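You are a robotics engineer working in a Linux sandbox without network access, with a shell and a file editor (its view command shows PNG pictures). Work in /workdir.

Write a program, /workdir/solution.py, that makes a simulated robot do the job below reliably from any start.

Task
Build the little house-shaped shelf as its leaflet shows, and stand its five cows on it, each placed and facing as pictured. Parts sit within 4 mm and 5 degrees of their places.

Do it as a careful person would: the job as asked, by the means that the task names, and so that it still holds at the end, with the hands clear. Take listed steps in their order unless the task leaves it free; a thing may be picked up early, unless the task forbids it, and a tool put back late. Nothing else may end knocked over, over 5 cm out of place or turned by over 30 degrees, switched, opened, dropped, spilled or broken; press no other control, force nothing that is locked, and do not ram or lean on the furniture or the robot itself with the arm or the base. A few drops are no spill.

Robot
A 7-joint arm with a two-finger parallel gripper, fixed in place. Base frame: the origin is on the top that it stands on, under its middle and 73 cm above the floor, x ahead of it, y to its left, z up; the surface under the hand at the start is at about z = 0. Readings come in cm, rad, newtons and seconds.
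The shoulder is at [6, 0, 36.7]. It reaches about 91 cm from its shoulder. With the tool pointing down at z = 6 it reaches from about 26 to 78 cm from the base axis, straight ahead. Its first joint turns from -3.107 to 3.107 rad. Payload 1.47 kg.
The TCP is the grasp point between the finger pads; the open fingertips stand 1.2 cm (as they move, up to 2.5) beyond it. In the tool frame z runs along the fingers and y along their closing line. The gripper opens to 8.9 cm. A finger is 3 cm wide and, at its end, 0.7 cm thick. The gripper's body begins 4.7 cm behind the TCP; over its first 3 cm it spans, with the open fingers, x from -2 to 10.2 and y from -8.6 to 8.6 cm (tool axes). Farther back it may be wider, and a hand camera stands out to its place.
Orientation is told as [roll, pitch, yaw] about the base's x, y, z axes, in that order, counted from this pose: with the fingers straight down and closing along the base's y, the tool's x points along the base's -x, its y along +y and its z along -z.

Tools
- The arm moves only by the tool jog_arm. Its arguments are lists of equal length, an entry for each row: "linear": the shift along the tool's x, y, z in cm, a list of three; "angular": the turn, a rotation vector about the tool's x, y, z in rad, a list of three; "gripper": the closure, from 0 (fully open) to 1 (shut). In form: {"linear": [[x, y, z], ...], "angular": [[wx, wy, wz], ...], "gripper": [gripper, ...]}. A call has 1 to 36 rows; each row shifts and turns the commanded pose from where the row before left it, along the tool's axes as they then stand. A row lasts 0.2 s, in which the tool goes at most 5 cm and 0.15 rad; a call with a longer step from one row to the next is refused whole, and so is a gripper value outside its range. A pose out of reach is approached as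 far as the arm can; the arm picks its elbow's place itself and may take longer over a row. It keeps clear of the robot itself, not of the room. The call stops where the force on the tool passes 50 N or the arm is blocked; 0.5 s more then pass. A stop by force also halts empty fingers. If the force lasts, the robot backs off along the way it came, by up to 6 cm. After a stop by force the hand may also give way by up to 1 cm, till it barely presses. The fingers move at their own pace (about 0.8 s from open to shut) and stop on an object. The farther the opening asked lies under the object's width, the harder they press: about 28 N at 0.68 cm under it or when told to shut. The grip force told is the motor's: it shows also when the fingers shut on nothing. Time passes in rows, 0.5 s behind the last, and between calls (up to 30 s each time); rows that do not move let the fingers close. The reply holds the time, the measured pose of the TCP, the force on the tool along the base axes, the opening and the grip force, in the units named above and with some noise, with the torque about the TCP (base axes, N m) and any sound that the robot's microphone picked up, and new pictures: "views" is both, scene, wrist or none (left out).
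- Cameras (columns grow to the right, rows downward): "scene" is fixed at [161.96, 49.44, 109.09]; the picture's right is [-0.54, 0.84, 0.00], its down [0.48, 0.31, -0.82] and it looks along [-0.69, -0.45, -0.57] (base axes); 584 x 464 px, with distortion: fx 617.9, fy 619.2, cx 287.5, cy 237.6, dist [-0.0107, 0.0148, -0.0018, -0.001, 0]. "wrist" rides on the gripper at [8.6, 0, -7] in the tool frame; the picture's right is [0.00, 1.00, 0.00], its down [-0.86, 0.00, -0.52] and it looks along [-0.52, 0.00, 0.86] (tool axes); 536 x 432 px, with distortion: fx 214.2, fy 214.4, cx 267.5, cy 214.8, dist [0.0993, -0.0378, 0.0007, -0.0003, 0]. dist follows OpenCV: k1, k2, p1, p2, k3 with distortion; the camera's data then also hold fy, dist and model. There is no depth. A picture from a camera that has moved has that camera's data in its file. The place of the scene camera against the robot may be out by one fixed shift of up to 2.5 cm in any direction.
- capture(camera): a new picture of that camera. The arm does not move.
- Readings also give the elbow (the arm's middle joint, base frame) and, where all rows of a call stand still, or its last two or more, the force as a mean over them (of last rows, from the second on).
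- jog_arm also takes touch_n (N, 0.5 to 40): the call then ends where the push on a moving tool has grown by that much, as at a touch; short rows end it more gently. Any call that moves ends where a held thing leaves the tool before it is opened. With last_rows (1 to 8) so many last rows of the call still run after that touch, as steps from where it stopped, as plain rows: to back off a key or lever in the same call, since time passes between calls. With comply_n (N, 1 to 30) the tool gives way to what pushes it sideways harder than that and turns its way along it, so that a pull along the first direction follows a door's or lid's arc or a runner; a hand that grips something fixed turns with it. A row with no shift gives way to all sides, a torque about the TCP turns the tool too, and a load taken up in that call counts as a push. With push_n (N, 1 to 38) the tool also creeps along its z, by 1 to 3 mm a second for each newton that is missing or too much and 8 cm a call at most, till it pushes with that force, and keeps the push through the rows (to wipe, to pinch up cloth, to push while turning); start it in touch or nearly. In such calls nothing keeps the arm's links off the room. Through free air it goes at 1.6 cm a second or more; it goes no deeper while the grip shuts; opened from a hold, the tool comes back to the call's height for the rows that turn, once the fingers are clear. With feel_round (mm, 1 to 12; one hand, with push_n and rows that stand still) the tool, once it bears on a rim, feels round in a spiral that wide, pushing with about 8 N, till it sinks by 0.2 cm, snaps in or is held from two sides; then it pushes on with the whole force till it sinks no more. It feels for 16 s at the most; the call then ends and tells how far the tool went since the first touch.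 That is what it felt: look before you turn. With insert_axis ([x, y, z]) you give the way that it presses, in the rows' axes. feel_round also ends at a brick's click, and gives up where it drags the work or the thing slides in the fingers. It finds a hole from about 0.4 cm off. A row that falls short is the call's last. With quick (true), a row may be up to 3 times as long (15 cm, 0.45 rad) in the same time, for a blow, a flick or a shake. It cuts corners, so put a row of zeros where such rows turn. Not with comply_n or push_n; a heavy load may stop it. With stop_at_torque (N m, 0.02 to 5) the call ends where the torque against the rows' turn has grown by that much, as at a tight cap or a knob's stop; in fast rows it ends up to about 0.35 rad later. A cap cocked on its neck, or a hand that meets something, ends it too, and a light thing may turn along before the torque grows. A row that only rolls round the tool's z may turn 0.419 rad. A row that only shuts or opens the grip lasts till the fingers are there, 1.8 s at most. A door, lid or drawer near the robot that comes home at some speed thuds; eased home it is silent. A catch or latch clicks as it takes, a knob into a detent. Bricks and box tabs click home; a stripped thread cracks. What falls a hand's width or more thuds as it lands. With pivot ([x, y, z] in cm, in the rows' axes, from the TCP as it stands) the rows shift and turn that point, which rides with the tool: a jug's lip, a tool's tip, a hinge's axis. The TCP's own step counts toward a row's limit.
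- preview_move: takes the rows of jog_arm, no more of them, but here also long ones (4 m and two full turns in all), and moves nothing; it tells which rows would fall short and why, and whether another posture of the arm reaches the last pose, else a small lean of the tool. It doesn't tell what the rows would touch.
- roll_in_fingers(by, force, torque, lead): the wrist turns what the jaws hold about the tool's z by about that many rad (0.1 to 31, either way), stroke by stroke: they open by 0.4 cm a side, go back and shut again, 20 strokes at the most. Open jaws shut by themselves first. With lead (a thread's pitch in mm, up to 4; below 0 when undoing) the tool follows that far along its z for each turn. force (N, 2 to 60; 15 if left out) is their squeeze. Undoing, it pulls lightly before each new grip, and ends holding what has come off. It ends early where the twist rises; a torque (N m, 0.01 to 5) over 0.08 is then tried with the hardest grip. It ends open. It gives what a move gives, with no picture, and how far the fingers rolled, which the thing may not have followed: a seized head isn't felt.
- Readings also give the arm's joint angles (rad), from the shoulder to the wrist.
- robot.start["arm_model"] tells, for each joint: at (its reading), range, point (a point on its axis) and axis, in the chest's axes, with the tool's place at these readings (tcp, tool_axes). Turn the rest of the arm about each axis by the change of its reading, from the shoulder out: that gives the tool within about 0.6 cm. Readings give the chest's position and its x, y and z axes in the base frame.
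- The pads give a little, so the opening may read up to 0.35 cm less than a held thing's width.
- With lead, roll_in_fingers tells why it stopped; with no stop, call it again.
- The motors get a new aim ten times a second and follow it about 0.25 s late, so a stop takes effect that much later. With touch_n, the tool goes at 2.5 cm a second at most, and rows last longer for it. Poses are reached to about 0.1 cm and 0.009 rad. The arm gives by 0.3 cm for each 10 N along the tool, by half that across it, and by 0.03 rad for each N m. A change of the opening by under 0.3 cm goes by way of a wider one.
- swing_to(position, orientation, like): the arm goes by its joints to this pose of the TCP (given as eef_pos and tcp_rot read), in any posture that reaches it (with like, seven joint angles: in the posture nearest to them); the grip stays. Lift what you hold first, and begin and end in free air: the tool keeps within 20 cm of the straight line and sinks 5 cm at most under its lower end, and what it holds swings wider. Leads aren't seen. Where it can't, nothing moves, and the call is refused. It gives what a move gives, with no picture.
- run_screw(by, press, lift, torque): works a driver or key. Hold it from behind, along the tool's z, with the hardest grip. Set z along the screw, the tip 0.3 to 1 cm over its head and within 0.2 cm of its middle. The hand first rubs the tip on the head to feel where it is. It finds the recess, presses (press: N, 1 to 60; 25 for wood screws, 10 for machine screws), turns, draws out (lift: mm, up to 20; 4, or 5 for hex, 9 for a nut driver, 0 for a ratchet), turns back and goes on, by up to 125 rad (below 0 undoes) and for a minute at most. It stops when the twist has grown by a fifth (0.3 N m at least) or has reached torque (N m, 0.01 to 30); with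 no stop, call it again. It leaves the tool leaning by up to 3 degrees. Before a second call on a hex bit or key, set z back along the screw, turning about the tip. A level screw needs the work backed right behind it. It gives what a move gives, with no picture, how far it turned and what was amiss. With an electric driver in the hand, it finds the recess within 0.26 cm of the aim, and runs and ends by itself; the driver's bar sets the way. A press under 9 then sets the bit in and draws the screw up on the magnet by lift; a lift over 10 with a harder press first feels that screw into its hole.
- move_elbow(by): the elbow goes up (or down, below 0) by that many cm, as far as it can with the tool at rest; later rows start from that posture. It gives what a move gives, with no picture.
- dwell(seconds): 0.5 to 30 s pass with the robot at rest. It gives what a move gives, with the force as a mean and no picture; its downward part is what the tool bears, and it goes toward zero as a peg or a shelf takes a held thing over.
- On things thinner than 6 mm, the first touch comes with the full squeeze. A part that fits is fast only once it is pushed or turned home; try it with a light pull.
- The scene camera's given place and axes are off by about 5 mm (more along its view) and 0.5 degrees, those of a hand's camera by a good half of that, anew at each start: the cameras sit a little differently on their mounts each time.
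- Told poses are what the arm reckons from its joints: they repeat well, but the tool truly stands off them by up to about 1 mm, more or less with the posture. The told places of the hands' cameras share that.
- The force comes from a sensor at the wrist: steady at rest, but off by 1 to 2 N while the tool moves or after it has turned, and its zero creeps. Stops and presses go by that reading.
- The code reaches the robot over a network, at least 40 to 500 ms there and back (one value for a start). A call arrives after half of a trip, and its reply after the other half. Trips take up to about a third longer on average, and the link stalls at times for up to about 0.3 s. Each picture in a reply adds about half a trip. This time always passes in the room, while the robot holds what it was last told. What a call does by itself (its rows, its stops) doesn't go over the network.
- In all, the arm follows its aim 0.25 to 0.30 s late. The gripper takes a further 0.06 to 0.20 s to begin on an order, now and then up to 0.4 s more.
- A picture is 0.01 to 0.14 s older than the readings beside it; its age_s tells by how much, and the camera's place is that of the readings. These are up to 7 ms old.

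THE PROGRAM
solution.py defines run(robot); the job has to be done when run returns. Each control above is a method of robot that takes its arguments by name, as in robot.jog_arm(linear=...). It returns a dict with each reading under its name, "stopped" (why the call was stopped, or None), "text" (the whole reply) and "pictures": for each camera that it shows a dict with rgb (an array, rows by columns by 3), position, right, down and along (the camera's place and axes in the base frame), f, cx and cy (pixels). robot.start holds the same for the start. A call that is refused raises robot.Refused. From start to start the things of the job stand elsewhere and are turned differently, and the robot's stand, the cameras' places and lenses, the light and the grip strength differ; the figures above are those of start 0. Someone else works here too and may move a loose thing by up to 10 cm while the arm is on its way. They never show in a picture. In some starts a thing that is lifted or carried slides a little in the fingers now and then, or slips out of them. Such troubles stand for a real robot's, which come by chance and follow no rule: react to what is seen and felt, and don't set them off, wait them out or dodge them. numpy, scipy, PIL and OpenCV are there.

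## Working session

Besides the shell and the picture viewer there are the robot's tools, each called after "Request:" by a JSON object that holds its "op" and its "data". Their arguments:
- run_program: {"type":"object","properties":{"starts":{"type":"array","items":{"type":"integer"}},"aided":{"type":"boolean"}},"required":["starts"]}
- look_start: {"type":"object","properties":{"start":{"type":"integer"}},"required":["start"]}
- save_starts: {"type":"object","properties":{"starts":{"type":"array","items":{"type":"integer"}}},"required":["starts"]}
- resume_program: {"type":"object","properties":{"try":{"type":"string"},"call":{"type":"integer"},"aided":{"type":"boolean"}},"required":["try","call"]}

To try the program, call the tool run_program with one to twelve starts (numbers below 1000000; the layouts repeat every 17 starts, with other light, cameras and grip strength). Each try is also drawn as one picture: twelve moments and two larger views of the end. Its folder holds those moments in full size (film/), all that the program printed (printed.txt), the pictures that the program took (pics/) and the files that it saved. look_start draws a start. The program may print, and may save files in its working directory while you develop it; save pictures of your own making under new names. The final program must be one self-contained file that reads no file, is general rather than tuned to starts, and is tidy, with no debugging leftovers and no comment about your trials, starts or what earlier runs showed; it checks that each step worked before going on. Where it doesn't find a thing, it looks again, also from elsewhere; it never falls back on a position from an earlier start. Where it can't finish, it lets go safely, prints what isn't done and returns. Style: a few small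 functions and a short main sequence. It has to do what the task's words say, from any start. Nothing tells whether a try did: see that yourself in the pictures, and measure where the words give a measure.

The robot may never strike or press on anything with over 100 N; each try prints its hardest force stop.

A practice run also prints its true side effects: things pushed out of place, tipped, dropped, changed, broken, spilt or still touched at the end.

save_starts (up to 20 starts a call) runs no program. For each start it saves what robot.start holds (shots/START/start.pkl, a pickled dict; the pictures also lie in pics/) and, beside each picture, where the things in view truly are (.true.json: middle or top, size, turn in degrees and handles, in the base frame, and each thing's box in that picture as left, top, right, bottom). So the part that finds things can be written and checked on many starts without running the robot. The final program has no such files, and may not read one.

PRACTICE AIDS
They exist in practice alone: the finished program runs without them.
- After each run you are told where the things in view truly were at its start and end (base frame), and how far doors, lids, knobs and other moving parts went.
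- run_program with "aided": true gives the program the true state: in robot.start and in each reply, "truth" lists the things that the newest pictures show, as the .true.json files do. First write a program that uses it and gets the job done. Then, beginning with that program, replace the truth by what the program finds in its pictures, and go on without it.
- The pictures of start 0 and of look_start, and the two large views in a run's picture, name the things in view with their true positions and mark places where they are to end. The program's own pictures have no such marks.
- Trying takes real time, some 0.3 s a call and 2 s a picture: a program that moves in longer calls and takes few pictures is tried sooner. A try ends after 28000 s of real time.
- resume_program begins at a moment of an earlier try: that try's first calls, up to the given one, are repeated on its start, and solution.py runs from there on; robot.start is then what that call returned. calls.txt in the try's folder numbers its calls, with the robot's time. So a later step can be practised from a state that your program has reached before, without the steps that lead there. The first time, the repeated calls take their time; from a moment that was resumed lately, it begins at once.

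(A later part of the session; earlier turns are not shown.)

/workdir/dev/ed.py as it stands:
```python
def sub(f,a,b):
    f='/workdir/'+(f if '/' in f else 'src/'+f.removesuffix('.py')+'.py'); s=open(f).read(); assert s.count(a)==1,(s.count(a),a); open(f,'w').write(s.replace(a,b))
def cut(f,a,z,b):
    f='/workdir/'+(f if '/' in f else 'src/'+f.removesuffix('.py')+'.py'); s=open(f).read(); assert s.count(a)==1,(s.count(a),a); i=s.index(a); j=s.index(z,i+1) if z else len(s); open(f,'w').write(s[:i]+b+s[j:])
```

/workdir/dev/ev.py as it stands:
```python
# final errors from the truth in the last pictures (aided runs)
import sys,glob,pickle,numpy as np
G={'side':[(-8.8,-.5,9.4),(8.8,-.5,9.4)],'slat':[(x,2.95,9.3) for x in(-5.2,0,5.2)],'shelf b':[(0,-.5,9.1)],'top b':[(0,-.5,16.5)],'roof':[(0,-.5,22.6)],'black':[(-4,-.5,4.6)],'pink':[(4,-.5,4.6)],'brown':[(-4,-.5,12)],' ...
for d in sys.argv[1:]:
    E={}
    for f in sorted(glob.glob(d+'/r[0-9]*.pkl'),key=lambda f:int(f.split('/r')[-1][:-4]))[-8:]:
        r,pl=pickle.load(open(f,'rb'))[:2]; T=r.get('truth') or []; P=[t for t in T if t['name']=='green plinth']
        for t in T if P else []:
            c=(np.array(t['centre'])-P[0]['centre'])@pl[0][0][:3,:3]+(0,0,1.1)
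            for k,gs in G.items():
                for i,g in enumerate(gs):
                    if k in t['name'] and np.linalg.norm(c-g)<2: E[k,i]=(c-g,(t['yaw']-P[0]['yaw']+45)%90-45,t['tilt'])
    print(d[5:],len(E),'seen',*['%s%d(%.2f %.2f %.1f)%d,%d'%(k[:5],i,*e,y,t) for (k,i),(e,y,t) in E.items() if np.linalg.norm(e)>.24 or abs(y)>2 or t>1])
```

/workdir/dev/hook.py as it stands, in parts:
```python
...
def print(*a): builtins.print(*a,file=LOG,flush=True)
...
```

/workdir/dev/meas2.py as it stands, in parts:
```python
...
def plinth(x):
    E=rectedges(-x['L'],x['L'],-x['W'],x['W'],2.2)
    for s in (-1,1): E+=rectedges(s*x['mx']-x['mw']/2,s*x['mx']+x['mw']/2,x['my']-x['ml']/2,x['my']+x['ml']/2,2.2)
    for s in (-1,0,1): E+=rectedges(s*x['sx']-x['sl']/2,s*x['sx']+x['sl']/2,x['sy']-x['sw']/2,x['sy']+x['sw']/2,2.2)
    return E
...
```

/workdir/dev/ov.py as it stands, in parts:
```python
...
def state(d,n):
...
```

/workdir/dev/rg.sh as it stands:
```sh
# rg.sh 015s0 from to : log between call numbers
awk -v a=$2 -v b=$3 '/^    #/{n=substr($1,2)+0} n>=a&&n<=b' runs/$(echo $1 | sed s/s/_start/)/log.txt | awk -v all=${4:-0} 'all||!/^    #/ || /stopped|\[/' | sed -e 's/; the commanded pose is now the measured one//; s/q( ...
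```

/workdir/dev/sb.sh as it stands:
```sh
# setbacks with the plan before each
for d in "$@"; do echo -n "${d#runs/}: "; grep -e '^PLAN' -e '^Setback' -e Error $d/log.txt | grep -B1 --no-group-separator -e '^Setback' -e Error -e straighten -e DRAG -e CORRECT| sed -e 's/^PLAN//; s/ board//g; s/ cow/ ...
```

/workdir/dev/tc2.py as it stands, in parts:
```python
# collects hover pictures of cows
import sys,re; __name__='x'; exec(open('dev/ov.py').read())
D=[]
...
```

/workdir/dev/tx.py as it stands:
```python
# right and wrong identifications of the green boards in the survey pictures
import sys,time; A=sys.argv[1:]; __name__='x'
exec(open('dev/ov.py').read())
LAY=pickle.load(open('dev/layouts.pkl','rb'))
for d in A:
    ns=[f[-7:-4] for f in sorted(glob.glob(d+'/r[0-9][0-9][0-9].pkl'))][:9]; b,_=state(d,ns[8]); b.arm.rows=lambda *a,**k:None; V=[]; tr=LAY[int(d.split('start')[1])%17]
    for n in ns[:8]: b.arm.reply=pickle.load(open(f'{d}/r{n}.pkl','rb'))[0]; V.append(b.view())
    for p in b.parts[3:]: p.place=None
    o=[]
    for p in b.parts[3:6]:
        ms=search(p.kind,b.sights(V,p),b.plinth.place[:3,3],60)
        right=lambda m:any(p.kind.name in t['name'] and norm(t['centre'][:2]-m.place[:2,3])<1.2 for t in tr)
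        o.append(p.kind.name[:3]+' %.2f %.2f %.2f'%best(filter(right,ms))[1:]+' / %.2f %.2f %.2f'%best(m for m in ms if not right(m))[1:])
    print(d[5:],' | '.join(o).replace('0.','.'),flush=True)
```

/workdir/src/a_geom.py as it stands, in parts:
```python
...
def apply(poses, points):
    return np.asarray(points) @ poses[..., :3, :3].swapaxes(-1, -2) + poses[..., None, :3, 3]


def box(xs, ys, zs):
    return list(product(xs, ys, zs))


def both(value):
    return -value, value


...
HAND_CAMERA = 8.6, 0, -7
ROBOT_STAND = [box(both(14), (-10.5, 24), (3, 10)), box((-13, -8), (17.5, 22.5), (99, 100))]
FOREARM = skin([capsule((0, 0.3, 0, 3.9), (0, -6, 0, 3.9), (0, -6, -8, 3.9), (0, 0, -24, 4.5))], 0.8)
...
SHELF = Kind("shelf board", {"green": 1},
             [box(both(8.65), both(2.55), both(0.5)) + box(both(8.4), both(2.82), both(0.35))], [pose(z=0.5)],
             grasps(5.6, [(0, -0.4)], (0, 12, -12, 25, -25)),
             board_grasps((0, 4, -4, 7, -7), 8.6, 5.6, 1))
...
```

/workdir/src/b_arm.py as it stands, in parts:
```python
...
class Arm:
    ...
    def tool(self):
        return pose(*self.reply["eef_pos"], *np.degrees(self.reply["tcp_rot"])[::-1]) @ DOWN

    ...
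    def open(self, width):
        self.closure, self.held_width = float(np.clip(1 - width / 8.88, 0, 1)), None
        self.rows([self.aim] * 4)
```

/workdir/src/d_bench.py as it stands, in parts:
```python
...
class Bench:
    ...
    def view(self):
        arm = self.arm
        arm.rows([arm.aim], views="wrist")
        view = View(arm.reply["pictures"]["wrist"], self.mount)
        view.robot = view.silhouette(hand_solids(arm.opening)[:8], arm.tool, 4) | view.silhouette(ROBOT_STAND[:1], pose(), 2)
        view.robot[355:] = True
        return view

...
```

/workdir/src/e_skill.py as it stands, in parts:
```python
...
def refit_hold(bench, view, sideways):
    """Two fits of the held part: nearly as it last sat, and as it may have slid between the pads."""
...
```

Request:
{"op": "run_program", "data": {"starts": [53,55,57,59,61,62,64,67,75,77,82,83], "aided": true}}

```text
start 53: the program ran to its end; ended at 1992 s after 861 calls; force stops 0; side effects: none; picture: runs/021_start53/film.png
truly, at the start (base frame, cm): green plinth middle [40.3, -26.6, 1.1], turned -171.0 degrees; grooved side board middle [70.5, -13.7, 1.7], turned 90.0 degrees; grooved side board middle [61.5, -13.7, 1.7], turned 90.0 degrees; pointed back slat middle [20.8, -24.7, 1.3], turned 169.0 degrees; pointed back slat middle [14.2, -23.4, 1.3], turned 169.0 degrees; pointed back slat middle [7.6, -22.2, 1.3], turned 169.0 degrees; sliding shelf board middle [35.5, -3.8, 0.5], turned -149.0 degrees; slotted top board middle [73.0, -38.7, 0.5], turned 133.0 degrees; gable roof middle [11.6, -39.0, 5.6], turned 179.0 degrees; little black cow middle [35.0, -38.2, 2.4], turned 90.0 degrees; little pink cow middle [60.6, -27.8, 2.4], turned 86.0 degrees; little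 brown cow middle [27.9, -38.9, 2.4], turned 90.0 degrees; little white cow middle [39.7, -39.4, 2.4], turned -91.0 degrees; little yellow cow middle [48.7, -37.3, 2.4], turned 82.0 degrees; pine batten frame middle [66.0, -13.5, 0.5], turned -180.0 degrees; pine batten frame middle [14.2, -23.1, 0.5], turned 169.0 degrees
truly, at the end (base frame, cm): green plinth middle [40.3, -26.6, 1.1], turned -171.0 degrees; grooved side board middle [31.5, -27.5, 9.4], turned 9.0 degrees; grooved side board middle [48.9, -24.7, 9.4], turned -171.0 degrees; pointed back slat middle [35.6, -30.3, 9.3], turned 9.0 degrees; sliding shelf board middle [40.3, -26.1, 9.1], turned -171.0 degrees; slotted top board middle [40.2, -26.2, 16.5], turned -171.0 degrees; gable roof middle [40.3, -26.1, 22.6], turned -171.0 degrees; little black cow middle [44.2, -25.4, 4.6], turned -170.0 degrees; little pink cow middle [36.3, -26.6, 4.6], turned 8.0 degrees; little brown cow middle [44.1, -25.3, 12.0], turned -170.0 degrees; little white cow middle [36.4, -26.7, 12.0], turned 9.0 degrees; little yellow cow middle [40.1, -26.2, 19.4], turned -170.0 degrees

start 55: the program ran to its end; ended at 1784 s after 763 calls; force stops 0; side effects: none; picture: runs/021_start55/film.png
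truly, at the start (base frame, cm): green plinth middle [49.0, -25.3, 1.1], turned -178.0 degrees; grooved side board middle [81.9, -17.7, 1.7], turned 84.0 degrees; grooved side board middle [73.0, -16.8, 1.7], turned 84.0 degrees; pointed back slat middle [31.1, -24.4, 1.3], turned 174.0 degrees; pointed back slat middle [24.4, -23.7, 1.3], turned 174.0 degrees; pointed back slat middle [17.7, -23.1, 1.3], turned 174.0 degrees; sliding shelf board middle [42.1, -5.7, 0.5], turned 31.0 degrees; slotted top board middle [78.0, -34.3, 0.5], turned 177.0 degrees; gable roof middle [18.9, -48.6, 5.6], turned 90.0 degrees; little black cow middle [45.7, -34.8, 2.4], turned 91.0 degrees; little pink cow middle [64.1, -36.5, 2.4], turned 94.0 degrees; little brown cow middle [59.1, -13.2, 2.4], turned -13.0 degrees; little white cow middle [55.2, -37.6, 2.4], turned 91.0 degrees; little yellow cow middle [39.1, -37.4, 2.4], turned -174.0 degrees; pine batten frame middle [24.4, -23.4, 0.5], turned 174.0 degrees; pine batten frame middle [77.4, -17.1, 0.5], turned 174.0 degrees
truly, at the end (base frame, cm): green plinth middle [49.1, -25.3, 1.1], turned -178.0 degrees; grooved side board middle [40.3, -25.1, 9.4], turned 2.0 degrees; grooved side board middle [57.9, -24.5, 9.4], turned -178.0 degrees; sliding shelf board middle [49.0, -24.9, 9.1], turned 2.0 degrees; slotted top board middle [49.1, -24.8, 16.5], turned -178.0 degrees; gable roof middle [49.1, -24.8, 22.6], turned 2.0 degrees; little yellow cow middle [49.0, -24.8, 19.4], turned -179.0 degrees

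start 57: the program ran to its end; ended at 1273 s after 636 calls; force stops 0; side effects: none; picture: runs/021_start57/film.png
truly, at the start (base frame, cm): green plinth middle [34.9, -27.7, 1.1], turned 176.0 degrees; grooved side board middle [64.2, -22.9, 1.7], turned 82.0 degrees; grooved side board middle [55.3, -21.6, 1.7], turned 82.0 degrees; pointed back slat middle [17.4, -22.0, 1.3], turned 177.0 degrees; pointed back slat middle [10.7, -21.6, 1.3], turned 177.0 degrees; pointed back slat middle [4.0, -21.2, 1.3], turned 177.0 degrees; sliding shelf board middle [32.3, -11.4, 0.5], turned 151.0 degrees; slotted top board middle [65.0, -40.8, 0.5], turned 180.0 degrees; gable roof middle [8.5, -42.5, 5.6], turned -180.0 degrees; little black cow middle [63.9, -55.3, 2.4], turned -4.0 degrees; little pink cow middle [46.2, -37.8, 2.4], turned 99.0 degrees; little brown cow middle [2.5, -49.4, 2.4], turned -151.0 degrees; little white cow middle [31.4, -41.4, 2.4], turned 6.0 degrees; little yellow cow middle [45.7, -44.8, 2.4], turned 147.0 degrees; pine batten frame middle [59.8, -22.1, 0.5], turned 172.0 degrees
truly, at the end (base frame, cm): green plinth middle [34.9, -27.7, 1.1], turned 176.0 degrees; grooved side board middle [43.7, -27.8, 9.4], turned 176.0 degrees; grooved side board middle [26.1, -26.7, 9.4], turned -4.0 degrees; pointed back slat middle [29.5, -30.4, 9.3], turned -4.0 degrees; sliding shelf board middle [34.9, -27.3, 9.1], turned -3.0 degrees; slotted top board middle [34.9, -27.3, 16.5], turned -4.0 degrees; gable roof middle [35.0, -27.2, 22.6], turned -4.0 degrees; little yellow cow middle [34.9, -27.3, 19.4], turned 176.0 degrees; pine batten frame middle [59.8, -22.1, 0.5], turned 172.0 degrees

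start 59: the program ran to its end; ended at 1488 s after 696 calls; force stops 0; side effects: none; picture: runs/021_start59/film.png
truly, at the start (base frame, cm): green plinth middle [37.1, -28.4, 1.1], turned 173.0 degrees; grooved side board middle [67.2, -28.2, 1.7], turned 104.0 degrees; grooved side board middle [58.4, -30.4, 1.7], turned 104.0 degrees; pointed back slat middle [17.7, -26.8, 1.3], turned -180.0 degrees; pointed back slat middle [11.0, -26.8, 1.3], turned -180.0 degrees; pointed back slat middle [4.3, -26.8, 1.3], turned -180.0 degrees; sliding shelf board middle [41.3, -14.0, 0.5], turned 155.0 degrees; slotted top board middle [64.6, -45.0, 0.5], turned 1.0 degrees; gable roof middle [5.8, -40.7, 5.6], turned 179.0 degrees; little black cow middle [27.7, -43.5, 2.4], turned 107.0 degrees; little pink cow middle [49.7, -41.8, 2.4], turned 104.0 degrees; little brown cow middle [8.2, -48.9, 2.4], turned 133.0 degrees; little white cow middle [20.1, -14.6, 2.4], turned -3.0 degrees; little yellow cow middle [37.1, -44.8, 2.4], turned 101.0 degrees; pine batten frame middle [62.8, -29.1, 0.5], turned -166.0 degrees
truly, at the end (base frame, cm): green plinth middle [37.2, -28.5, 1.1], turned 173.0 degrees; grooved side board middle [28.5, -26.9, 9.4], turned -7.0 degrees; grooved side board middle [46.0, -29.0, 9.4], turned 173.0 degrees; sliding shelf board middle [37.2, -27.9, 9.1], turned 172.0 degrees; slotted top board middle [37.3, -27.9, 16.5], turned 173.0 degrees; gable roof middle [37.3, -27.9, 22.6], turned 173.0 degrees; little pink cow middle [33.5, -27.4, 4.6], turned -7.0 degrees; little brown cow middle [41.3, -28.6, 12.0], turned 173.0 degrees; little white cow middle [33.4, -27.6, 12.0], turned -7.0 degrees; little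 yellow cow middle [37.4, -28.0, 19.4], turned 172.0 degrees

start 61: the program ran to its end; ended at 1562 s after 736 calls; force stops 0; side effects: none; picture: runs/021_start61/film.png
truly, at the start (base frame, cm): green plinth middle [39.0, -24.0, 1.1], turned 177.0 degrees; grooved side board middle [69.8, -17.1, 1.7], turned 101.0 degrees; grooved side board middle [61.0, -18.9, 1.7], turned 101.0 degrees; pointed back slat middle [22.8, -21.8, 1.3], turned -180.0 degrees; pointed back slat middle [16.1, -21.8, 1.3], turned -180.0 degrees; pointed back slat middle [9.4, -21.8, 1.3], turned -180.0 degrees; sliding shelf board middle [38.9, -4.2, 0.5], turned -81.0 degrees; slotted top board middle [72.8, -35.1, 0.5], turned -171.0 degrees; gable roof middle [5.6, -38.4, 5.6], turned 1.0 degrees; little black cow middle [29.1, -10.5, 2.4], turned -163.0 degrees; little pink cow middle [67.8, -49.4, 2.4], turned 120.0 degrees; little brown cow middle [25.5, -39.9, 2.4], turned -72.0 degrees; little white cow middle [35.4, -37.5, 2.4], turned 175.0 degrees; little yellow cow middle [55.4, -38.0, 2.4], turned 109.0 degrees; pine batten frame middle [65.3, -17.8, 0.5], turned -169.0 degrees
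truly, at the end (base frame, cm): green plinth middle [39.0, -24.0, 1.1], turned 177.0 degrees; grooved side board middle [30.2, -23.1, 9.4], turned -3.0 degrees; grooved side board middle [47.8, -24.0, 9.4], turned 177.0 degrees; sliding shelf board middle [39.0, -23.6, 9.1], turned -3.0 degrees; slotted top board middle [39.0, -23.6, 16.5], turned -3.0 degrees; gable roof middle [39.0, -23.6, 22.6], turned -3.0 degrees; little black cow middle [42.9, -23.7, 4.6], turned 178.0 degrees; little pink cow middle [35.1, -23.2, 4.6], turned -3.0 degrees; little brown cow middle [42.9, -23.9, 12.0], turned 176.0 degrees; little white cow middle [35.1, -23.4, 12.0], turned -7.0 degrees; little yellow cow middle [39.0, -23.6, 19.4], turned 177.0 degrees; pine batten frame middle [65.3, -17.8, 0.5], turned -169.0 degrees

start 62: the program ran to its end; ended at 2124 s after 903 calls; force stops 0; side effects: none; picture: runs/021_start62/film.png
truly, at the start (base frame, cm): green plinth middle [40.2, 29.3, 1.1], turned 10.0 degrees; grooved side board middle [11.8, 28.7, 1.7], turned -95.0 degrees; grooved side board middle [20.8, 27.9, 1.7], turned -95.0 degrees; pointed back slat middle [60.8, 23.4, 1.3], turned -7.0 degrees; pointed back slat middle [67.5, 22.6, 1.3], turned -7.0 degrees; pointed back slat middle [74.1, 21.7, 1.3], turned -7.0 degrees; sliding shelf board middle [43.3, 8.4, 0.5], turned 42.0 degrees; slotted top board middle [-1.3, 28.0, 0.5], turned 90.0 degrees; gable roof middle [66.2, 45.5, 5.6], turned -3.0 degrees; little black cow middle [41.4, 42.5, 2.4], turned -63.0 degrees; little pink cow middle [26.4, 45.6, 2.4], turned -71.0 degrees; little brown cow middle [50.2, 41.0, 2.4], turned -109.0 degrees; little white cow middle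 [33.4, 40.8, 2.4], turned 98.0 degrees; little yellow cow middle [33.7, 47.5, 2.4], turned 24.0 degrees; cow shelf leaflet middle [39.5, 60.9, 13.3], turned 0.0 degrees; pine batten frame middle [16.3, 28.1, 0.5], turned -5.0 degrees
truly, at the end (base frame, cm): green plinth middle [37.6, 32.6, 1.1], turned 36.0 degrees; grooved side board middle [45.1, 37.3, 9.4], turned -144.0 degrees; grooved side board middle [30.8, 27.1, 9.4], turned 36.0 degrees; pointed back slat middle [60.8, 23.4, 1.3], turned -7.0 degrees; pointed back slat middle [67.5, 22.6, 1.3], turned -7.0 degrees; pointed back slat middle [74.1, 21.7, 1.3], turned -7.0 degrees; sliding shelf board middle [43.2, 8.4, 0.5], turned 41.0 degrees; slotted top board middle [25.7, 8.9, 0.5], turned 60.0 degrees; gable roof middle [66.2, 45.5, 5.6], turned -3.0 degrees; little black cow middle [34.8, 29.9, 4.6], turned 37.0 degrees; little pink cow middle [41.1, 33.9, 4.6], turned -144.0 degrees; little brown cow middle [50.2, 41.0, 2.4], turned -109.0 degrees; little white cow middle [33.4, 40.8, 2.4], turned 98.0 degrees; little yellow cow middle [33.7, 47.5, 2.4], turned 24.0 degrees; cow shelf leaflet middle [39.5, 60.9, 13.3], turned 0.0 degrees; pine batten frame middle [16.3, 28.1, 0.5], turned -5.0 degrees

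start 64: the program ran to its end; ended at 1660 s after 848 calls; force stops 0; side effects: none; picture: runs/021_start64/film.png
truly, at the start (base frame, cm): green plinth middle [41.6, -6.2, 1.1], turned -134.0 degrees; grooved side board middle [23.6, 9.0, 1.7], turned -128.0 degrees; grooved side board middle [30.6, 3.4, 1.7], turned -128.0 degrees; pointed back slat middle [52.9, -29.7, 1.3], turned -30.0 degrees; pointed back slat middle [58.7, -33.0, 1.3], turned -30.0 degrees; pointed back slat middle [64.6, -36.3, 1.3], turned -30.0 degrees; sliding shelf board middle [44.7, -19.2, 0.5], turned 56.0 degrees; slotted top board middle [40.5, 17.5, 0.5], turned -49.0 degrees; gable roof middle [78.0, -16.1, 5.6], turned 129.0 degrees; little black cow middle [63.0, 1.9, 2.4], turned -119.0 degrees; little pink cow middle [53.8, -9.4, 2.4], turned 163.0 degrees; little brown cow middle [63.3, -5.8, 2.4], turned -130.0 degrees; little white cow middle [46.7, 27.8, 2.4], turned 153.0 degrees; little yellow cow middle [55.7, 5.8, 2.4], turned 153.0 degrees; pine batten frame middle [58.6, -33.3, 0.5], turned -30.0 degrees; pine batten frame middle [27.0, 6.1, 0.5], turned -38.0 degrees
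truly, at the end (base frame, cm): green plinth middle [41.9, -6.5, 1.1], turned -134.0 degrees; grooved side board middle [47.6, 0.2, 9.4], turned -134.0 degrees; grooved side board middle [35.4, -12.5, 9.4], turned 46.0 degrees; pointed back slat middle [47.6, -4.8, 9.3], turned 46.0 degrees; pointed back slat middle [40.4, -12.3, 9.3], turned 46.0 degrees; pointed back slat middle [44.0, -8.5, 9.3], turned 46.0 degrees; sliding shelf board middle [41.6, -6.2, 9.1], turned -134.0 degrees; slotted top board middle [41.6, -6.2, 16.5], turned -134.0 degrees; gable roof middle [41.6, -6.2, 22.6], turned 46.0 degrees; little black cow middle [44.2, -3.3, 4.6], turned -130.0 degrees; little pink cow middle [38.8, -8.9, 4.6], turned 46.0 degrees; little brown cow middle [44.3, -3.3, 12.0], turned -134.0 degrees; little white cow middle [38.9, -9.0, 12.0], turned 45.0 degrees; little yellow cow middle [41.5, -6.2, 19.4], turned -134.0 degrees

start 67: the program ran to its end; ended at 1219 s after 581 calls; force stops 0; side effects: none; picture: runs/021_start67/film.png
truly, at the start (base frame, cm): green plinth middle [45.5, -25.5, 1.1], turned -180.0 degrees; grooved side board middle [76.4, -14.2, 1.7], turned 112.0 degrees; grooved side board middle [68.0, -17.6, 1.7], turned 112.0 degrees; pointed back slat middle [23.0, -18.2, 1.3], turned -171.0 degrees; pointed back slat middle [16.4, -19.3, 1.3], turned -171.0 degrees; pointed back slat middle [9.8, -20.4, 1.3], turned -171.0 degrees; sliding shelf board middle [50.3, -9.1, 0.5], turned -85.0 degrees; slotted top board middle [75.8, -33.6, 0.5], turned 173.0 degrees; gable roof middle [15.4, -36.2, 5.6], turned -3.0 degrees; little black cow middle [69.7, -42.6, 2.4], turned 110.0 degrees; little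 pink cow middle [60.1, -35.6, 2.4], turned 78.0 degrees; little brown cow middle [36.9, -40.9, 2.4], turned 136.0 degrees; little white cow middle [38.5, -34.6, 2.4], turned 8.0 degrees; little yellow cow middle [47.7, -40.7, 2.4], turned -136.0 degrees; cow shelf leaflet middle [43.1, -56.3, 13.3], turned 180.0 degrees; pine batten frame middle [16.4, -19.0, 0.5], turned -171.0 degrees
truly, at the end (base frame, cm): green plinth middle [45.5, -25.5, 1.1], turned -180.0 degrees; grooved side board middle [36.7, -25.0, 9.4], turned 0.0 degrees; grooved side board middle [54.3, -25.0, 9.4], turned -180.0 degrees; pointed back slat middle [40.3, -28.7, 9.3], turned 0.0 degrees; pointed back slat middle [45.5, -28.5, 9.3], turned 0.0 degrees; sliding shelf board middle [45.5, -25.0, 9.1], turned 180.0 degrees; slotted top board middle [45.5, -25.0, 16.5], turned 180.0 degrees; gable roof middle [45.6, -25.0, 22.6], turned 0.0 degrees; little black cow middle [49.6, -24.9, 4.6], turned -180.0 degrees; little pink cow middle [41.6, -24.9, 4.6], turned 0.0 degrees; little brown cow middle [49.5, -25.1, 12.0], turned 180.0 degrees; little white cow middle [41.5, -25.1, 12.0], turned -2.0 degrees; little yellow cow middle [45.5, -25.0, 19.4], turned 180.0 degrees; cow shelf leaflet middle [43.1, -56.3, 13.3], turned 180.0 degrees

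start 75: the program ran to its end; ended at 2027 s after 949 calls; force stops 0; side effects: none; picture: runs/021_start75/film.png
truly, at the start (base frame, cm): green plinth middle [28.6, -30.9, 1.1], turned -94.0 degrees; grooved side board middle [26.6, -4.1, 1.7], turned 174.0 degrees; grooved side board middle [25.7, -13.1, 1.7], turned 174.0 degrees; pointed back slat middle [28.4, -49.5, 1.3], turned -106.0 degrees; pointed back slat middle [26.5, -56.0, 1.3], turned -106.0 degrees; pointed back slat middle [24.6, -62.4, 1.3], turned -106.0 degrees; sliding shelf board middle [12.7, -32.0, 0.5], turned 74.0 degrees; slotted top board middle [42.3, -6.0, 0.5], turned -94.0 degrees; gable roof middle [42.6, -60.5, 5.6], turned -89.0 degrees; little black cow middle [40.4, -32.4, 2.4], turned 36.0 degrees; little pink cow middle [40.1, -20.7, 2.4], turned 8.0 degrees; little brown cow middle [54.3, -55.2, 2.4], turned 57.0 degrees; little white cow middle [50.7, 0.5, 2.4], turned -62.0 degrees; little yellow cow middle [21.8, 8.4, 2.4], turned -170.0 degrees; pine batten frame middle [26.2, -55.9, 0.5], turned -106.0 degrees
truly, at the end (base frame, cm): green plinth middle [28.7, -30.9, 1.1], turned -94.0 degrees; grooved side board middle [28.9, -22.1, 9.4], turned -94.0 degrees; grooved side board middle [27.5, -39.7, 9.4], turned 86.0 degrees; pointed back slat middle [31.6, -31.2, 9.3], turned 86.0 degrees; pointed back slat middle [31.2, -36.4, 9.3], turned 86.0 degrees; sliding shelf board middle [28.1, -30.9, 9.1], turned 87.0 degrees; slotted top board middle [28.2, -30.9, 16.5], turned -94.0 degrees; gable roof middle [28.2, -30.9, 22.6], turned -94.0 degrees; little black cow middle [28.6, -27.0, 4.6], turned -95.0 degrees; little pink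 cow middle [27.9, -34.9, 4.6], turned 85.0 degrees; little brown cow middle [28.6, -26.9, 12.0], turned -93.0 degrees; little white cow middle [28.1, -34.9, 12.0], turned 84.0 degrees; little yellow cow middle [28.3, -30.8, 19.4], turned -94.0 degrees

start 77: the program ran to its end; ended at 1050 s after 463 calls; force stops 0; side effects: none; picture: runs/021_start77/film.png
truly, at the start (base frame, cm): green plinth middle [31.1, -39.4, 1.1], turned -91.0 degrees; grooved side board middle [26.1, -7.8, 1.7], turned 180.0 degrees; grooved side board middle [26.1, -16.8, 1.7], turned 180.0 degrees; pointed back slat middle [19.9, -58.9, 1.3], turned -108.0 degrees; pointed back slat middle [17.8, -65.3, 1.3], turned -108.0 degrees; pointed back slat middle [15.7, -71.6, 1.3], turned -108.0 degrees; sliding shelf board middle [19.9, -41.5, 0.5], turned -92.0 degrees; slotted top board middle [46.6, -9.1, 0.5], turned 89.0 degrees; gable roof middle [42.9, -72.6, 5.6], turned 105.0 degrees; little black cow middle [39.8, -46.9, 2.4], turned -106.0 degrees; little pink cow middle [36.0, -24.0, 2.4], turned -162.0 degrees; little brown cow middle [38.5, -56.2, 2.4], turned -14.0 degrees; little white cow middle [44.9, -38.4, 2.4], turned 75.0 degrees; little yellow cow middle [11.4, -31.4, 2.4], turned -124.0 degrees; cow shelf leaflet middle [60.9, -39.5, 13.3], turned -90.0 degrees; pine batten frame middle [25.9, -12.3, 0.5], turned -90.0 degrees
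truly, at the end (base frame, cm): green plinth middle [31.1, -39.4, 1.1], turned -91.0 degrees; grooved side board middle [30.5, -48.2, 9.4], turned 89.0 degrees; grooved side board middle [30.7, -30.7, 9.4], turned -91.0 degrees; pointed back slat middle [19.9, -58.9, 1.3], turned -108.0 degrees; pointed back slat middle [17.8, -65.3, 1.3], turned -108.0 degrees; pointed back slat middle [15.7, -71.6, 1.3], turned -108.0 degrees; sliding shelf board middle [21.8, -34.8, 0.5], turned -91.0 degrees; slotted top board middle [46.6, -9.1, 0.5], turned 89.0 degrees; gable roof middle [42.9, -72.6, 5.6], turned 105.0 degrees; little black cow middle [30.7, -35.4, 4.6], turned -92.0 degrees; little pink cow middle [30.5, -43.4, 4.6], turned 91.0 degrees; little brown cow middle [38.5, -56.2, 2.4], turned -14.0 degrees; little white cow middle [44.9, -38.4, 2.4], turned 75.0 degrees; little yellow cow middle [11.4, -31.4, 2.4], turned -124.0 degrees; cow shelf leaflet middle [60.9, -39.5, 13.3], turned -90.0 degrees

start 82: the program ran to its end; ended at 1676 s after 711 calls; force stops 0; side effects: none; picture: runs/021_start82/film.png
truly, at the start (base frame, cm): green plinth middle [38.8, -24.5, 1.1], turned -176.0 degrees; grooved side board middle [72.0, -20.8, 1.7], turned 76.0 degrees; grooved side board middle [63.3, -18.6, 1.7], turned 76.0 degrees; pointed back slat middle [18.6, -21.6, 1.3], turned -159.0 degrees; pointed back slat middle [12.3, -24.0, 1.3], turned -159.0 degrees; pointed back slat middle [6.0, -26.4, 1.3], turned -159.0 degrees; sliding shelf board middle [43.8, -11.8, 0.5], turned -160.0 degrees; slotted top board middle [66.3, -36.2, 0.5], turned 171.0 degrees; gable roof middle [12.2, -39.9, 5.6], turned 180.0 degrees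; little black cow middle [28.0, -35.1, 2.4], turned 78.0 degrees; little pink cow middle [51.2, -39.2, 2.4], turned 98.0 degrees; little brown cow middle [29.5, -11.5, 2.4], turned 93.0 degrees; little white cow middle [37.4, -37.9, 2.4], turned 136.0 degrees; little yellow cow middle [44.2, -35.7, 2.4], turned 74.0 degrees; cow shelf leaflet middle [38.2, -56.2, 13.3], turned 180.0 degrees; pine batten frame middle [12.2, -23.7, 0.5], turned -159.0 degrees
truly, at the end (base frame, cm): green plinth middle [38.8, -24.6, 1.1], turned -177.0 degrees; grooved side board middle [30.0, -24.6, 9.4], turned 3.0 degrees; grooved side board middle [47.5, -23.6, 9.4], turned -176.0 degrees; pointed back slat middle [44.1, -27.2, 9.3], turned 3.0 degrees; pointed back slat middle [33.8, -27.8, 9.3], turned 3.0 degrees; pointed back slat middle [39.0, -27.5, 9.3], turned 3.0 degrees; sliding shelf board middle [38.8, -24.1, 9.1], turned 4.0 degrees; slotted top board middle [66.2, -36.4, 0.5], turned 171.0 degrees; gable roof middle [12.1, -39.5, 5.6], turned -178.0 degrees; little black cow middle [42.7, -23.8, 4.6], turned -176.0 degrees; little pink cow middle [35.0, -24.4, 4.6], turned 5.0 degrees; little brown cow middle [42.8, -23.8, 12.0], turned -176.0 degrees; little white cow middle [34.4, -24.5, 12.0], turned 4.0 degrees; little yellow cow middle [44.2, -35.7, 2.4], turned 74.0 degrees; cow shelf leaflet middle [38.2, -56.3, 13.3], turned -180.0 degrees

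start 83: the program ran to its end; ended at 2081 s after 937 calls; force stops 0; side effects: none; picture: runs/021_start83/film.png
truly, at the start (base frame, cm): green plinth middle [54.0, -32.4, 1.1], turned 175.0 degrees; grooved side board middle [82.3, -16.8, 1.7], turned 60.0 degrees; grooved side board middle [74.5, -12.3, 1.7], turned 60.0 degrees; pointed back slat middle [34.6, -20.9, 1.3], turned -178.0 degrees; pointed back slat middle [27.9, -21.1, 1.3], turned -178.0 degrees; pointed back slat middle [21.2, -21.3, 1.3], turned -178.0 degrees; sliding shelf board middle [57.6, -10.2, 0.5], turned 52.0 degrees; slotted top board middle [75.7, -43.5, 0.5], turned -175.0 degrees; gable roof middle [27.0, -41.8, 5.6], turned 174.0 degrees; little black cow middle [21.1, -52.1, 2.4], turned -102.0 degrees; little pink cow middle [84.1, -30.3, 2.4], turned 107.0 degrees; little brown cow middle [46.8, -45.0, 2.4], turned -26.0 degrees; little white cow middle [56.0, -44.6, 2.4], turned 97.0 degrees; little yellow cow middle [60.9, -42.4, 2.4], turned 95.0 degrees; starred arch middle [4.0, -31.0, 3.2], turned -90.0 degrees; brass thumb nut middle [-13.2, -41.0, 0.7], turned 90.0 degrees
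truly, at the end (base frame, cm): green plinth middle [54.0, -32.4, 1.1], turned 175.0 degrees; grooved side board middle [45.3, -31.2, 9.4], turned -5.0 degrees; grooved side board middle [62.8, -32.6, 9.4], turned 175.0 degrees; pointed back slat middle [48.5, -34.9, 9.3], turned -5.0 degrees; pointed back slat middle [58.9, -35.7, 9.3], turned -5.0 degrees; pointed back slat middle [53.8, -35.3, 9.3], turned -5.0 degrees; sliding shelf board middle [54.1, -31.8, 9.1], turned -5.0 degrees; slotted top board middle [54.1, -31.9, 16.5], turned 176.0 degrees; gable roof middle [54.1, -31.8, 22.6], turned 175.0 degrees; little black cow middle [57.9, -32.3, 4.6], turned 177.0 degrees; little pink cow middle [50.1, -31.4, 4.6], turned -1.0 degrees; little brown cow middle [58.0, -32.2, 12.0], turned 178.0 degrees; little white cow middle [50.1, -31.6, 12.0], turned -7.0 degrees; little yellow cow middle [54.1, -31.9, 19.4], turned 176.0 degrees; starred arch middle [4.0, -31.0, 3.2], turned -90.0 degrees
```

```bash
cd /workdir; W=800 sh dev/sb.sh runs/021_* | grep .; python dev/ev.py runs/021_* | sed 's/\([ (-]\)0\./\1./g' | grep '('
```

```text
021_start53: #474 white:13 g4|!part slipped out of the fingers|#514 straighten|#514 white:10 g174 P|!part slipped out of the fingers|#650 yellow:10 g93 P|!part slipped out of the fingers|#680 yellow:10 DRAG P|#708 yellow:10 DRAG P|
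021_start55: #22 side:3 g3|#54 side:4 DRAG P|#158 pink:11 g4|#194 ACCEPT CORRECT|#320 slat:9 g0|!part slipped out of the fingers|#464 white:13 g2 P|!part slipped out of the fingers|#507 white:13 g269 P|!white is not where it was|#549 white:13 g302 P|!white is not where it was|
021_start57: #191 shelf:6 g1|!shelf is not where it was|#345 slat:9 g0|#398 straighten|
021_start59: #271 slat:8 g0|!part slipped out of the fingers|#314 straighten|#375 slat:9 g0|#427 straighten|#427 brown:12 g1 P|#460 straighten|#460 brown:12 g5|#507 straighten|#507 white:13 g4|!white is not where it was|
021_start61: #362 slat:9 g1|#415 straighten|#448 white:13 g4|#486 ACCEPT CORRECT|#490 top:5 g2|!part slipped out of the fingers|#519 top:5 g2|!part slipped out of the fingers|#587 yellow:10 g0|!part slipped out of the fingers|
021_start62: #44 side:4 g0|!side has shifted too far in the fingers|#153 black:14 g4|!part slipped out of the fingers|#293 shelf:6 g7|!shelf has shifted too far in the fingers|#324 shelf:6 g1|!plinth is not where it was|#468 shelf:6 g1|!plinth is not where it was|#632 shelf:6 g1|!shelf is not where it was|#653 shelf:6 g1|!shelf is not where it was|#673 shelf:6 g1|!shelf is not where it was|#693 shelf:6 g7|!part slipped out of the fingers|#720 shelf:6 g7|!part slipped out of the fingers|#748 shelf:6 g7|!shelf is not where it was|#768 shelf:6 g1|!shelf does not go in|
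021_start64: #62 side:3 g0|!part slipped out of the fingers|#99 side:3 g0|!part slipped out of the fingers|#217 pink:11 g4|!part slipped out of the fingers|#466 slat:8 g1|#540 straighten|#540 brown:12 g5|!part slipped out of the fingers|#580 straighten|#580 brown:12 g250 P|!part slipped out of the fingers|
021_start67: #320 slat:9 g1|#373 straighten|#384 straighten|
021_start75: #208 slat:7 g1|!part slipped out of the fingers|#237 slat:7 g0|!part slipped out of the fingers|#267 slat:7 g0|!slat does not go in|#483 slat:9 g1|!slat is not where it was|#558 slat:9 g1|#613 straighten|#624 straighten|#624 brown:2 g0 P|!part slipped out of the fingers|#672 straighten|
021_start77: #107 black:14 g0 P|!part slipped out of the fingers|#262 shelf:6 g1|!shelf is not where it was|#290 shelf:6 g27 P|!arm falls short|#305 shelf:6 g27 P|!arm falls short|#321 shelf:6 g27 P|!arm falls short|#337 shelf:6 g27 P|!arm falls short|#353 shelf:6 g27 P|!arm falls short|#369 shelf:6 g27 P|!arm falls short|#385 shelf:6 g27 P|!arm falls short|#401 shelf:6 g27 P|!arm falls short|#417 shelf:6 g27 P|!arm falls short|#433 shelf:6 g27 P|!arm falls short|#449 shelf:6 g27 P|!arm falls short|
021_start82: #23 side:4 g4|!part slipped out of the fingers|#89 side:3 g3 P|!part slipped out of the fingers|#152 black:14 g0 P|!part slipped out of the fingers|#182 black:14 DRAG P|#436 slat:7 g1|!part slipped out of the fingers|#482 straighten|#493 straighten|#493 slat:7 g1|#558 straighten|#558 brown:12 g5|#602 straighten|#602 white:13 g8|11x !hand cannot get at the white|
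021_start83: #106 black:14 g4|#136 pink:11 DRAG P|#162 pink:11 DRAG P|#223 shelf:6 g1|!part slipped out of the fingers|#289 slat:2 g0 P|!part slipped out of the fingers|#349 slat:7 g3|!part slipped out of the fingers|#420 slat:8 g0|!part slipped out of the fingers|#487 slat:9 g2|#539 straighten|#539 brown:12 g5|!part slipped out of the fingers|#571 brown:12 DRAG P|#597 brown:12 g133 P|!part slipped out of the fingers|
021_start53 13 seen brown0(.04 -.26 -.0)1,0
021_start55 13 seen pink0(.08 -.25 -.0)1,0
021_start57 13 seen brown0(.26 -.08 .0)1,0
021_start61 13 seen slat1(.07 .21 .0)0,2 white0(-.03 .04 -.0)-4,0
021_start62 4 seen pink0(-.40 -.50 .0)0,0
021_start64 13 seen black0(.10 -.07 .0)4,0
021_start82 10 seen white0(.37 .13 .0)1,0
021_start83 13 seen pink0(-.03 -.17 -.0)4,0 brown0(.04 -.01 .0)3,0
```

```bash
cd /workdir && sh dev/rg.sh 021s62 324 420 | grep -v -e '^#' -e stock -e 'TRUE black' -e 'TRUE pink' | sed 's/ \[(.*//; s/TRUE /T /; s/green //' | cut -c1-80 | head -48 | paste -sd'|' | fold -w 2000
```

```text
PLAN#324 shelf board : 6 g1 home|check#331 shelf  q0.96 v0.84 c0.00 (.06 -.01 .00)(.0 .0 -.0)|find#331 shelf  True  q0.96 v0.84 (.06 .00 .01)(.0 .0 -.0) |check#335 shelf  q0.95 v0.52 c0.00 (.04 -.02 .02)(.0 .0 -.1)|push#349 to 4.80 at (.009 .064 4.839) |T plinth (40.2 29.5 1.1) .0 0|T side (8.7 .1 9.6) .0 3|T side (-8.8 -.6 9.4) .0 0|house#350 q0.88 v0.23 (-.03 .20 .00)(-.0 -.0 .5)|push#353 to 3.80 at (.054 -.050 3.835) |T plinth (40.0 30.3 1.1) .0 0|T side (8.8 .5 9.6) .0 4|T side (-8.9 -1.1 9.4) -1.0 1|house#354 q0.00 v0.22 (.00 .00 -.00)(.0 .0 .0)|T plinth (39.8 29.0 1.1) .0 0|T side (8.8 .8 9.4) .0 0|T side (-8.7 -2.2 9.6) -1.0 4|house#356 q0.06 v0.24 (.00 .00 -.00)(.0 .0 .0)|T side (8.8 .7 9.4) .0 0|hold#359 q0.69/0.75 v0.48 (-.03 -.02 .04)(-.0 .8 -.0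)|house#359 q0.50 v0.96 (-.50 -.44 .00)(.0 -.0 8.5)|T side (8.8 -.6 9.4) .0 0|T side (-9.3 -4.4 15.4) 9.0 3|hold#361 q0.77/0.94 v0.33 (.00 -.00 .09)(-.0 .9 .1)|hold#368 q0.77/0.77 v0.46 (.00 .02 .02)(.0 .7 .2)|T side (-10.3 -4.9 21.2) 30.0 9|house#374 q0.17 v0.49 (.00 .00 .00)(.0 .0 .0)|Setback: the plinth is not where it was|find#383 shelf  True  q0.53 v1.00 (-.28 -.09 .01)(-.0 -.0 .6) |house#391 q0.55 v0.88 (.02 -.01 -.00)(.0 -.0 -.1)|find#399 side b False FALLEN q0.00 v0.69 (31.5 25.7 9.4)(92 -90 107)|find#409 side b True FALLEN q0.93 v0.91 (45.1 .7 .7)(-151 -0 -0)|PLAN#409 side board : 3 g17 park(21 28 2)|check#415 side b q0.99 v0.68 c0.51 (-.02 .02 .00)(-.0 -.0 .0)|check#415 top bo q0.09 v0.52 c-.21 (-.05 .11 .00)(.0 .0 -.5)|find#415 top bo False  q0.06 v0.52 (.00 .00 .00)(.0 .0 -.0)|find#415 side b True  q1.00 v0.68 (-.02 .02 .00)(-.0 -.0 .0) |check#419 side b q0.97 v0.39 c0.55 (.02 .02 .01)(-.0 -.0 .1)
```

```bash
cd /workdir && awk '/^    #/{n=substr($1,2)+0} n>=290&&n<=297' runs/021_start77/log.txt | grep -v -e stock -e TRUE | cut -c1-260;  sh dev/rg.sh 021s82 602 650 | grep -v -e 'TRUE s' -e 'stock.* s' | sed 's/ \[(.*//' | cut -c1-100 | head -16
```

```text
    #290 jog 1 views=wrist t685 (23.37 -33.34 16.45) F(0.3 -0.1 -0.7) w 6.8 0.1 q(-1.1 -0.0 0.0 2.6 -0.3 0.5 -1.6)  
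  find#290 shelf  True FALLEN q0.95 v1.00 (21.7 -34.9 0.6)(89 0 -0) [([21.8, -34.8, 0.5], -91.0, 0)]
PLAN#290 shelf board : 6 g27 park(6 -44 0)
    #291 jog 22  t694 (23.46 -33.30 31.59) F(0.2 -0.1 -1.0) w 6.8 0.0 q(-1.0 -0.3 -0.0 2.4 -0.2 1.0 -1.7)  
    #292 jog 4  t696 (23.45 -33.30 31.55) F(0.2 -0.1 -0.6) w 6.8 0.1 q(-1.0 -0.3 -0.0 2.4 -0.2 1.0 -1.7)  
    #293 swi 0  t698 (28.16 -41.06 44.92) F(1.1 -1.8 0.2) w 6.8 0.0 q(-1.2 -0.5 0.3 2.5 -1.1 0.6 -1.9)  
    #294 swi 0  t700 (37.03 -32.70 42.37) F(2.0 -1.9 1.9) w 6.8 0.1 q(-1.5 -0.7 0.6 2.6 -2.0 0.1 -2.2)  
    #295 swi 0  t702 (22.15 -27.34 31.05) F(2.4 0.8 4.1) w 6.8 0.2 q(-1.7 -0.9 0.9 2.7 -2.9 -0.4 -2.5)  
    #296 jog 36  t706 (22.02 -27.28 21.19) F(2.0 0.5 4.0) w 6.8 0.0 q(-1.9 -0.9 1.3 2.8 -2.6 -0.1 -2.5)  ["out of reach, approached as far as the arm can: row 15 (row 15: the arm would meet the robot's body; short by 0.4 cm and 0.0 rad)"]
Setback: the arm falls short
    #297 jog 4  t707 (22.03 -27.28 21.20) F(2.5 0.3 4.2) w 6.8 0.0 q(-1.9 -0.9 1.3 2.8 -2.6 -0.1 -2.5)  
PLAN#602 straighten
PLAN#602 white cow : 13 g8 home
check#607 white  q0.97 v0.98 c0.00 (-.05 .40 .00)(-.0 -.0 3.4)
find#607 white  True  q0.97 v0.98 (.07 -.40 -.00)(.0 -.0 3.5) 
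TRUE white cow (3.8 -.8 27.5) 2.0 13
house#617 q0.59 v0.22 (.34 -.04 .00)(-.0 .0 -.1)
#625 jog 6 touch=4 t1504 (33.63 -23.71 13.85) F(.1 -.4 -.4) w 2.03 28.1  st 6 
push#625 to -.10 at (-.038 .081 .095) TOUCH
TRUE white cow (4.4 -.4 12.0) 1.0 0
house#636 q0.92 v0.76 (-.36 .01 -.00)(-.0 .0 .1)
verify#636 white 13 q0.89 v0.88 (.44 .05 -.03)(.3 -.5 .2)
stock#641 pink  11 q0.93 v0.59 (-.19 .03 .01)(.3 -.4 1.4)
stock#641 brown 12 q0.88 v0.93 (-.12 -.11 -.03)(.2 .2 .5)
stock#641 black 14 q0.88 v0.64 (-.03 -.09 -.08)(-.2 -.0 -.0)
Setback: the hand cannot get at the white cow
stock#647 pink  11 q0.93 v0.60 (-.18 .03 .02)(.3 -.4 1.9)
```

```bash
cd /workdir && cat > dev/t1.py <<'EOF'
import sys; A=sys.argv[1:]; __name__='x'
exec(open('dev/ov.py').read()); f2=lambda v,n=2:' '.join(('%.*f'%(n,x)).replace('0.','.') for x in v)
for a in A:
  d,lo,hi=a.split(':'); d='runs/'+d.replace('s','_start')
  for n in range(int(lo),int(hi)):
    if not glob.glob(f'{d}/r{n:03d}.pkl'): continue
    b,r=state(d,n); b.arm.rows=lambda *a,**k:None
    if not b.held or b.held.kind is not SHELF: continue
    v=b.view(); st,sl=refit_hold(b,v,.08); P=inv(b.plinth.place); L=P@b.arm.tool@b.in_hand; T=[t for t in r['truth'] if 'shelf board' in t['name']]
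    ang=lambda M:np.degrees(np.arcsin(M[2,0]*np.sign(M[0,0])))
    print(n,'bel',f2(L[:3,3]),f2([ang(L)],1),'still',f2([st.quality]),'slid',f2([sl.quality]),f2((P@sl.place-L)[:3,3]),f2([ang(P@sl.place)],1),'true',*[(f2(apply(P,[t['centre']])[0]-L[:3,3]),t['tilt']) for t in T],'sides',*[(f2(apply(P,[t['centre']])[0,:2],1),t['tilt']) for t in r['truth'] if 'side' in t['name']])
EOF
python dev/t1.py 021s62:336:355 021s62:470:505 021s62:770:830 | tr -d "',"
```

```text
339 bel .01 -18.13 9.11 .1 still .95 slid .95 .00 .01 .05 .1 true (-.39 -3.02 -8.67 0) sides (8.9 -.5 0) (-8.7 -.6 0)
342 bel -.02 -8.53 17.10 .1 still .94 slid .94 -.02 -.02 .03 .1 true (-.36 -12.65 -16.66 0) sides (8.8 -.6 0) (-8.7 -.6 0)
346 bel -.01 -7.13 9.10 .1 still .93 slid .93 .04 -.01 .00 .0 true (-.35 -13.97 -8.67 0) sides (8.8 -.5 0) (-8.7 -.5 0)
350 bel -.02 -5.35 9.16 .2 still .92 slid .92 -.00 .02 -.01 -.0 true (-.39 -15.78 -8.73 0) sides (8.8 .3 3) (-8.8 -.5 0)
354 bel .03 -4.33 9.04 -.2 still .90 slid .90 -.01 -.01 -.00 -.4 true (-.60 -16.99 -8.62 0) sides (8.9 1.3 4) (-8.9 -.2 1)
487 bel -.02 -18.14 9.09 -.1 still .34 slid .96 -.07 .06 -.19 -4.0 true (-3.24 -2.47 -8.65 0) sides (8.9 -.6 0) (-8.7 -.6 0)
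494 bel -.01 -8.48 21.11 .2 still .95 slid .95 -.00 -.04 -.04 -.5 true (-3.30 -12.20 -2.68 0) sides (8.9 -.6 0) (-8.8 -.7 0)
498 bel -.05 -7.12 9.06 -.3 still .94 slid .94 -.01 -.02 .01 -.4 true (-3.26 -13.46 -8.62 0) sides (8.9 -.6 0) (-8.8 -.6 0)
504 bel .02 -5.39 9.26 -.1 still .93 slid .93 -.01 -.00 -.00 -.3 true (-3.34 -15.19 -8.82 0) sides (8.8 .3 3) (-8.8 -.3 2)
783 bel -.03 -18.07 9.07 -.1 still .94 slid .94 -.00 .04 .01 -.2 true (-5.86 -2.38 -8.60 0) sides (8.9 -.6 0) (-8.7 -.5 0)
790 bel -.02 -8.54 21.13 -.2 still .93 slid .91 .02 .00 .01 -.0 true (-5.85 -11.97 -2.65 0) sides (8.9 -.6 0) (-8.7 -.6 0)
794 bel -.01 -7.09 9.12 -.2 still .93 slid .93 .00 -.02 .01 -.2 true (-5.86 -13.33 -8.65 0) sides (8.9 -.5 0) (-8.7 -.5 0)
798 bel -.02 -6.88 9.24 -.0 still .91 slid .91 .01 -.02 .01 .2 true (-5.88 -13.59 -8.78 0) sides (8.9 -.4 0) (-8.8 -.6 0)
804 bel .04 -5.32 9.12 -.3 still .91 slid .91 -.01 .00 .00 -.1 true (-6.07 -15.19 -8.65 0) sides (8.9 .3 3) (-8.7 -.6 1)
808 bel .12 -4.49 9.03 -.3 still .91 slid .91 .01 .02 -.00 -.1 true (-6.32 -16.14 -8.56 0) sides (9.0 1.0 3) (-8.7 -.2 0)
810 bel -.23 -6.76 9.03 -.3 still .92 slid .92 .00 .01 -.00 -.2 true (-6.93 -14.32 -8.58 0) sides (8.9 -.6 0) (-8.7 -.9 2)
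817 bel .05 -18.13 23.11 -.0 still .93 slid .93 -.02 .00 .03 -.2 true (-7.22 -2.94 -22.67 0) sides (8.9 -.6 0) (-8.7 -.6 0)
823 bel .03 -8.48 21.09 .1 still .94 slid .94 .02 -.00 .03 .3 true (-7.28 -12.59 -2.63 0) sides (8.9 -.6 0) (-8.7 -.6 0)
827 bel .01 -7.10 9.12 .1 still .93 slid .93 -.01 -.00 .00 .1 true (-7.28 -13.94 -8.67 0) sides (8.9 -.6 0) (-8.7 -.6 0)
```

```bash
cd /workdir && grep -m3 -e SURVEY -e 'find#' runs/021_start62/log.txt | cut -c1-330; cd dev; cat > p.py <<'EOF'
from ed import *
sub('a_geom','box(both(14), (-10.5, 24), (3, 10)),','box(both(14), both(10.5), (3, 10)), box(both(14), (10.5, 24), (9, 10)),')
sub('d_bench','ROBOT_STAND[:1]','ROBOT_STAND[:2]')
EOF
cd ..; python dev/tx.py runs/021_start62; cd dev; python p.py; cd ..;  python dev/tx.py runs/021_start62 runs/019_start45 runs/018_start28; ls runs/021_start62/r0[0-2]*.pkl | tr '\n' ' '| sed 's/runs.021_start62.//g'; rm -f v/a.png;  python dev/ov.py v/a.png 021s62:$(ls runs/021_start62/r0[0-2]*.pkl | sed -n 4p | tail -c 8 | cut -c1-3),$(awk '/^PLAN#293/{f=1} f&&/find#/{print substr($1,6); exit}' runs/021_start62/log.txt)
```

```text
  find#23 top bo False  False False [([-1.3, 28.0, 0.5], 90.0, 0)]
  find#34 top bo False FALLEN False False [([-1.3, 28.0, 0.5], 90.0, 0)]
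SURVEY [-0.0492 -0.0252 -0.1755 -0.001   0.0014 -0.0009] [('plint', '(40.1 29.3 0.0)'), ('leafl', '(39.5 61.0 0.1)'), ('roof', '(66.1 45.4 -0.1)'), ('side ', '(20.6 27.9 1.7)'), ('side ', '(11.6 28.7 1.8)'), ('top b', '(44.5 9.5 0.5)'), ('shelf', '(-1.4 30.0 0.5)'), ('slat', '(60.8 23.4 1.3)'), ('slat', '(67.4 22.6 1.3)'), ('sla
021_start62 sid .85 1.00 .58 / .59 .93 -.16 | sid .85 1.00 .58 / .59 .93 -.16 | top .00 .00 .00 / .76 1.00 -.24
021_start62 sid .85 1.00 .58 / .28 .95 .57 | sid .85 1.00 .58 / .28 .95 .57 | top .83 .73 .62 / .76 1.00 -.24
019_start45 sid .88 .93 .60 / .42 1.00 .04 | sid .88 .93 .60 / .42 1.00 .04 | top .93 .73 .62 / .57 1.00 -.24
018_start28 top .00 .00 .00 / .78 1.00 -.24 | she .96 1.00 .00 / .74 .94 .00 | sid .87 1.00 .62 / .52 1.00 .00
r004.pkl r006.pkl r008.pkl r010.pkl r014.pkl r017.pkl r021.pkl r023.pkl r028.pkl 
```

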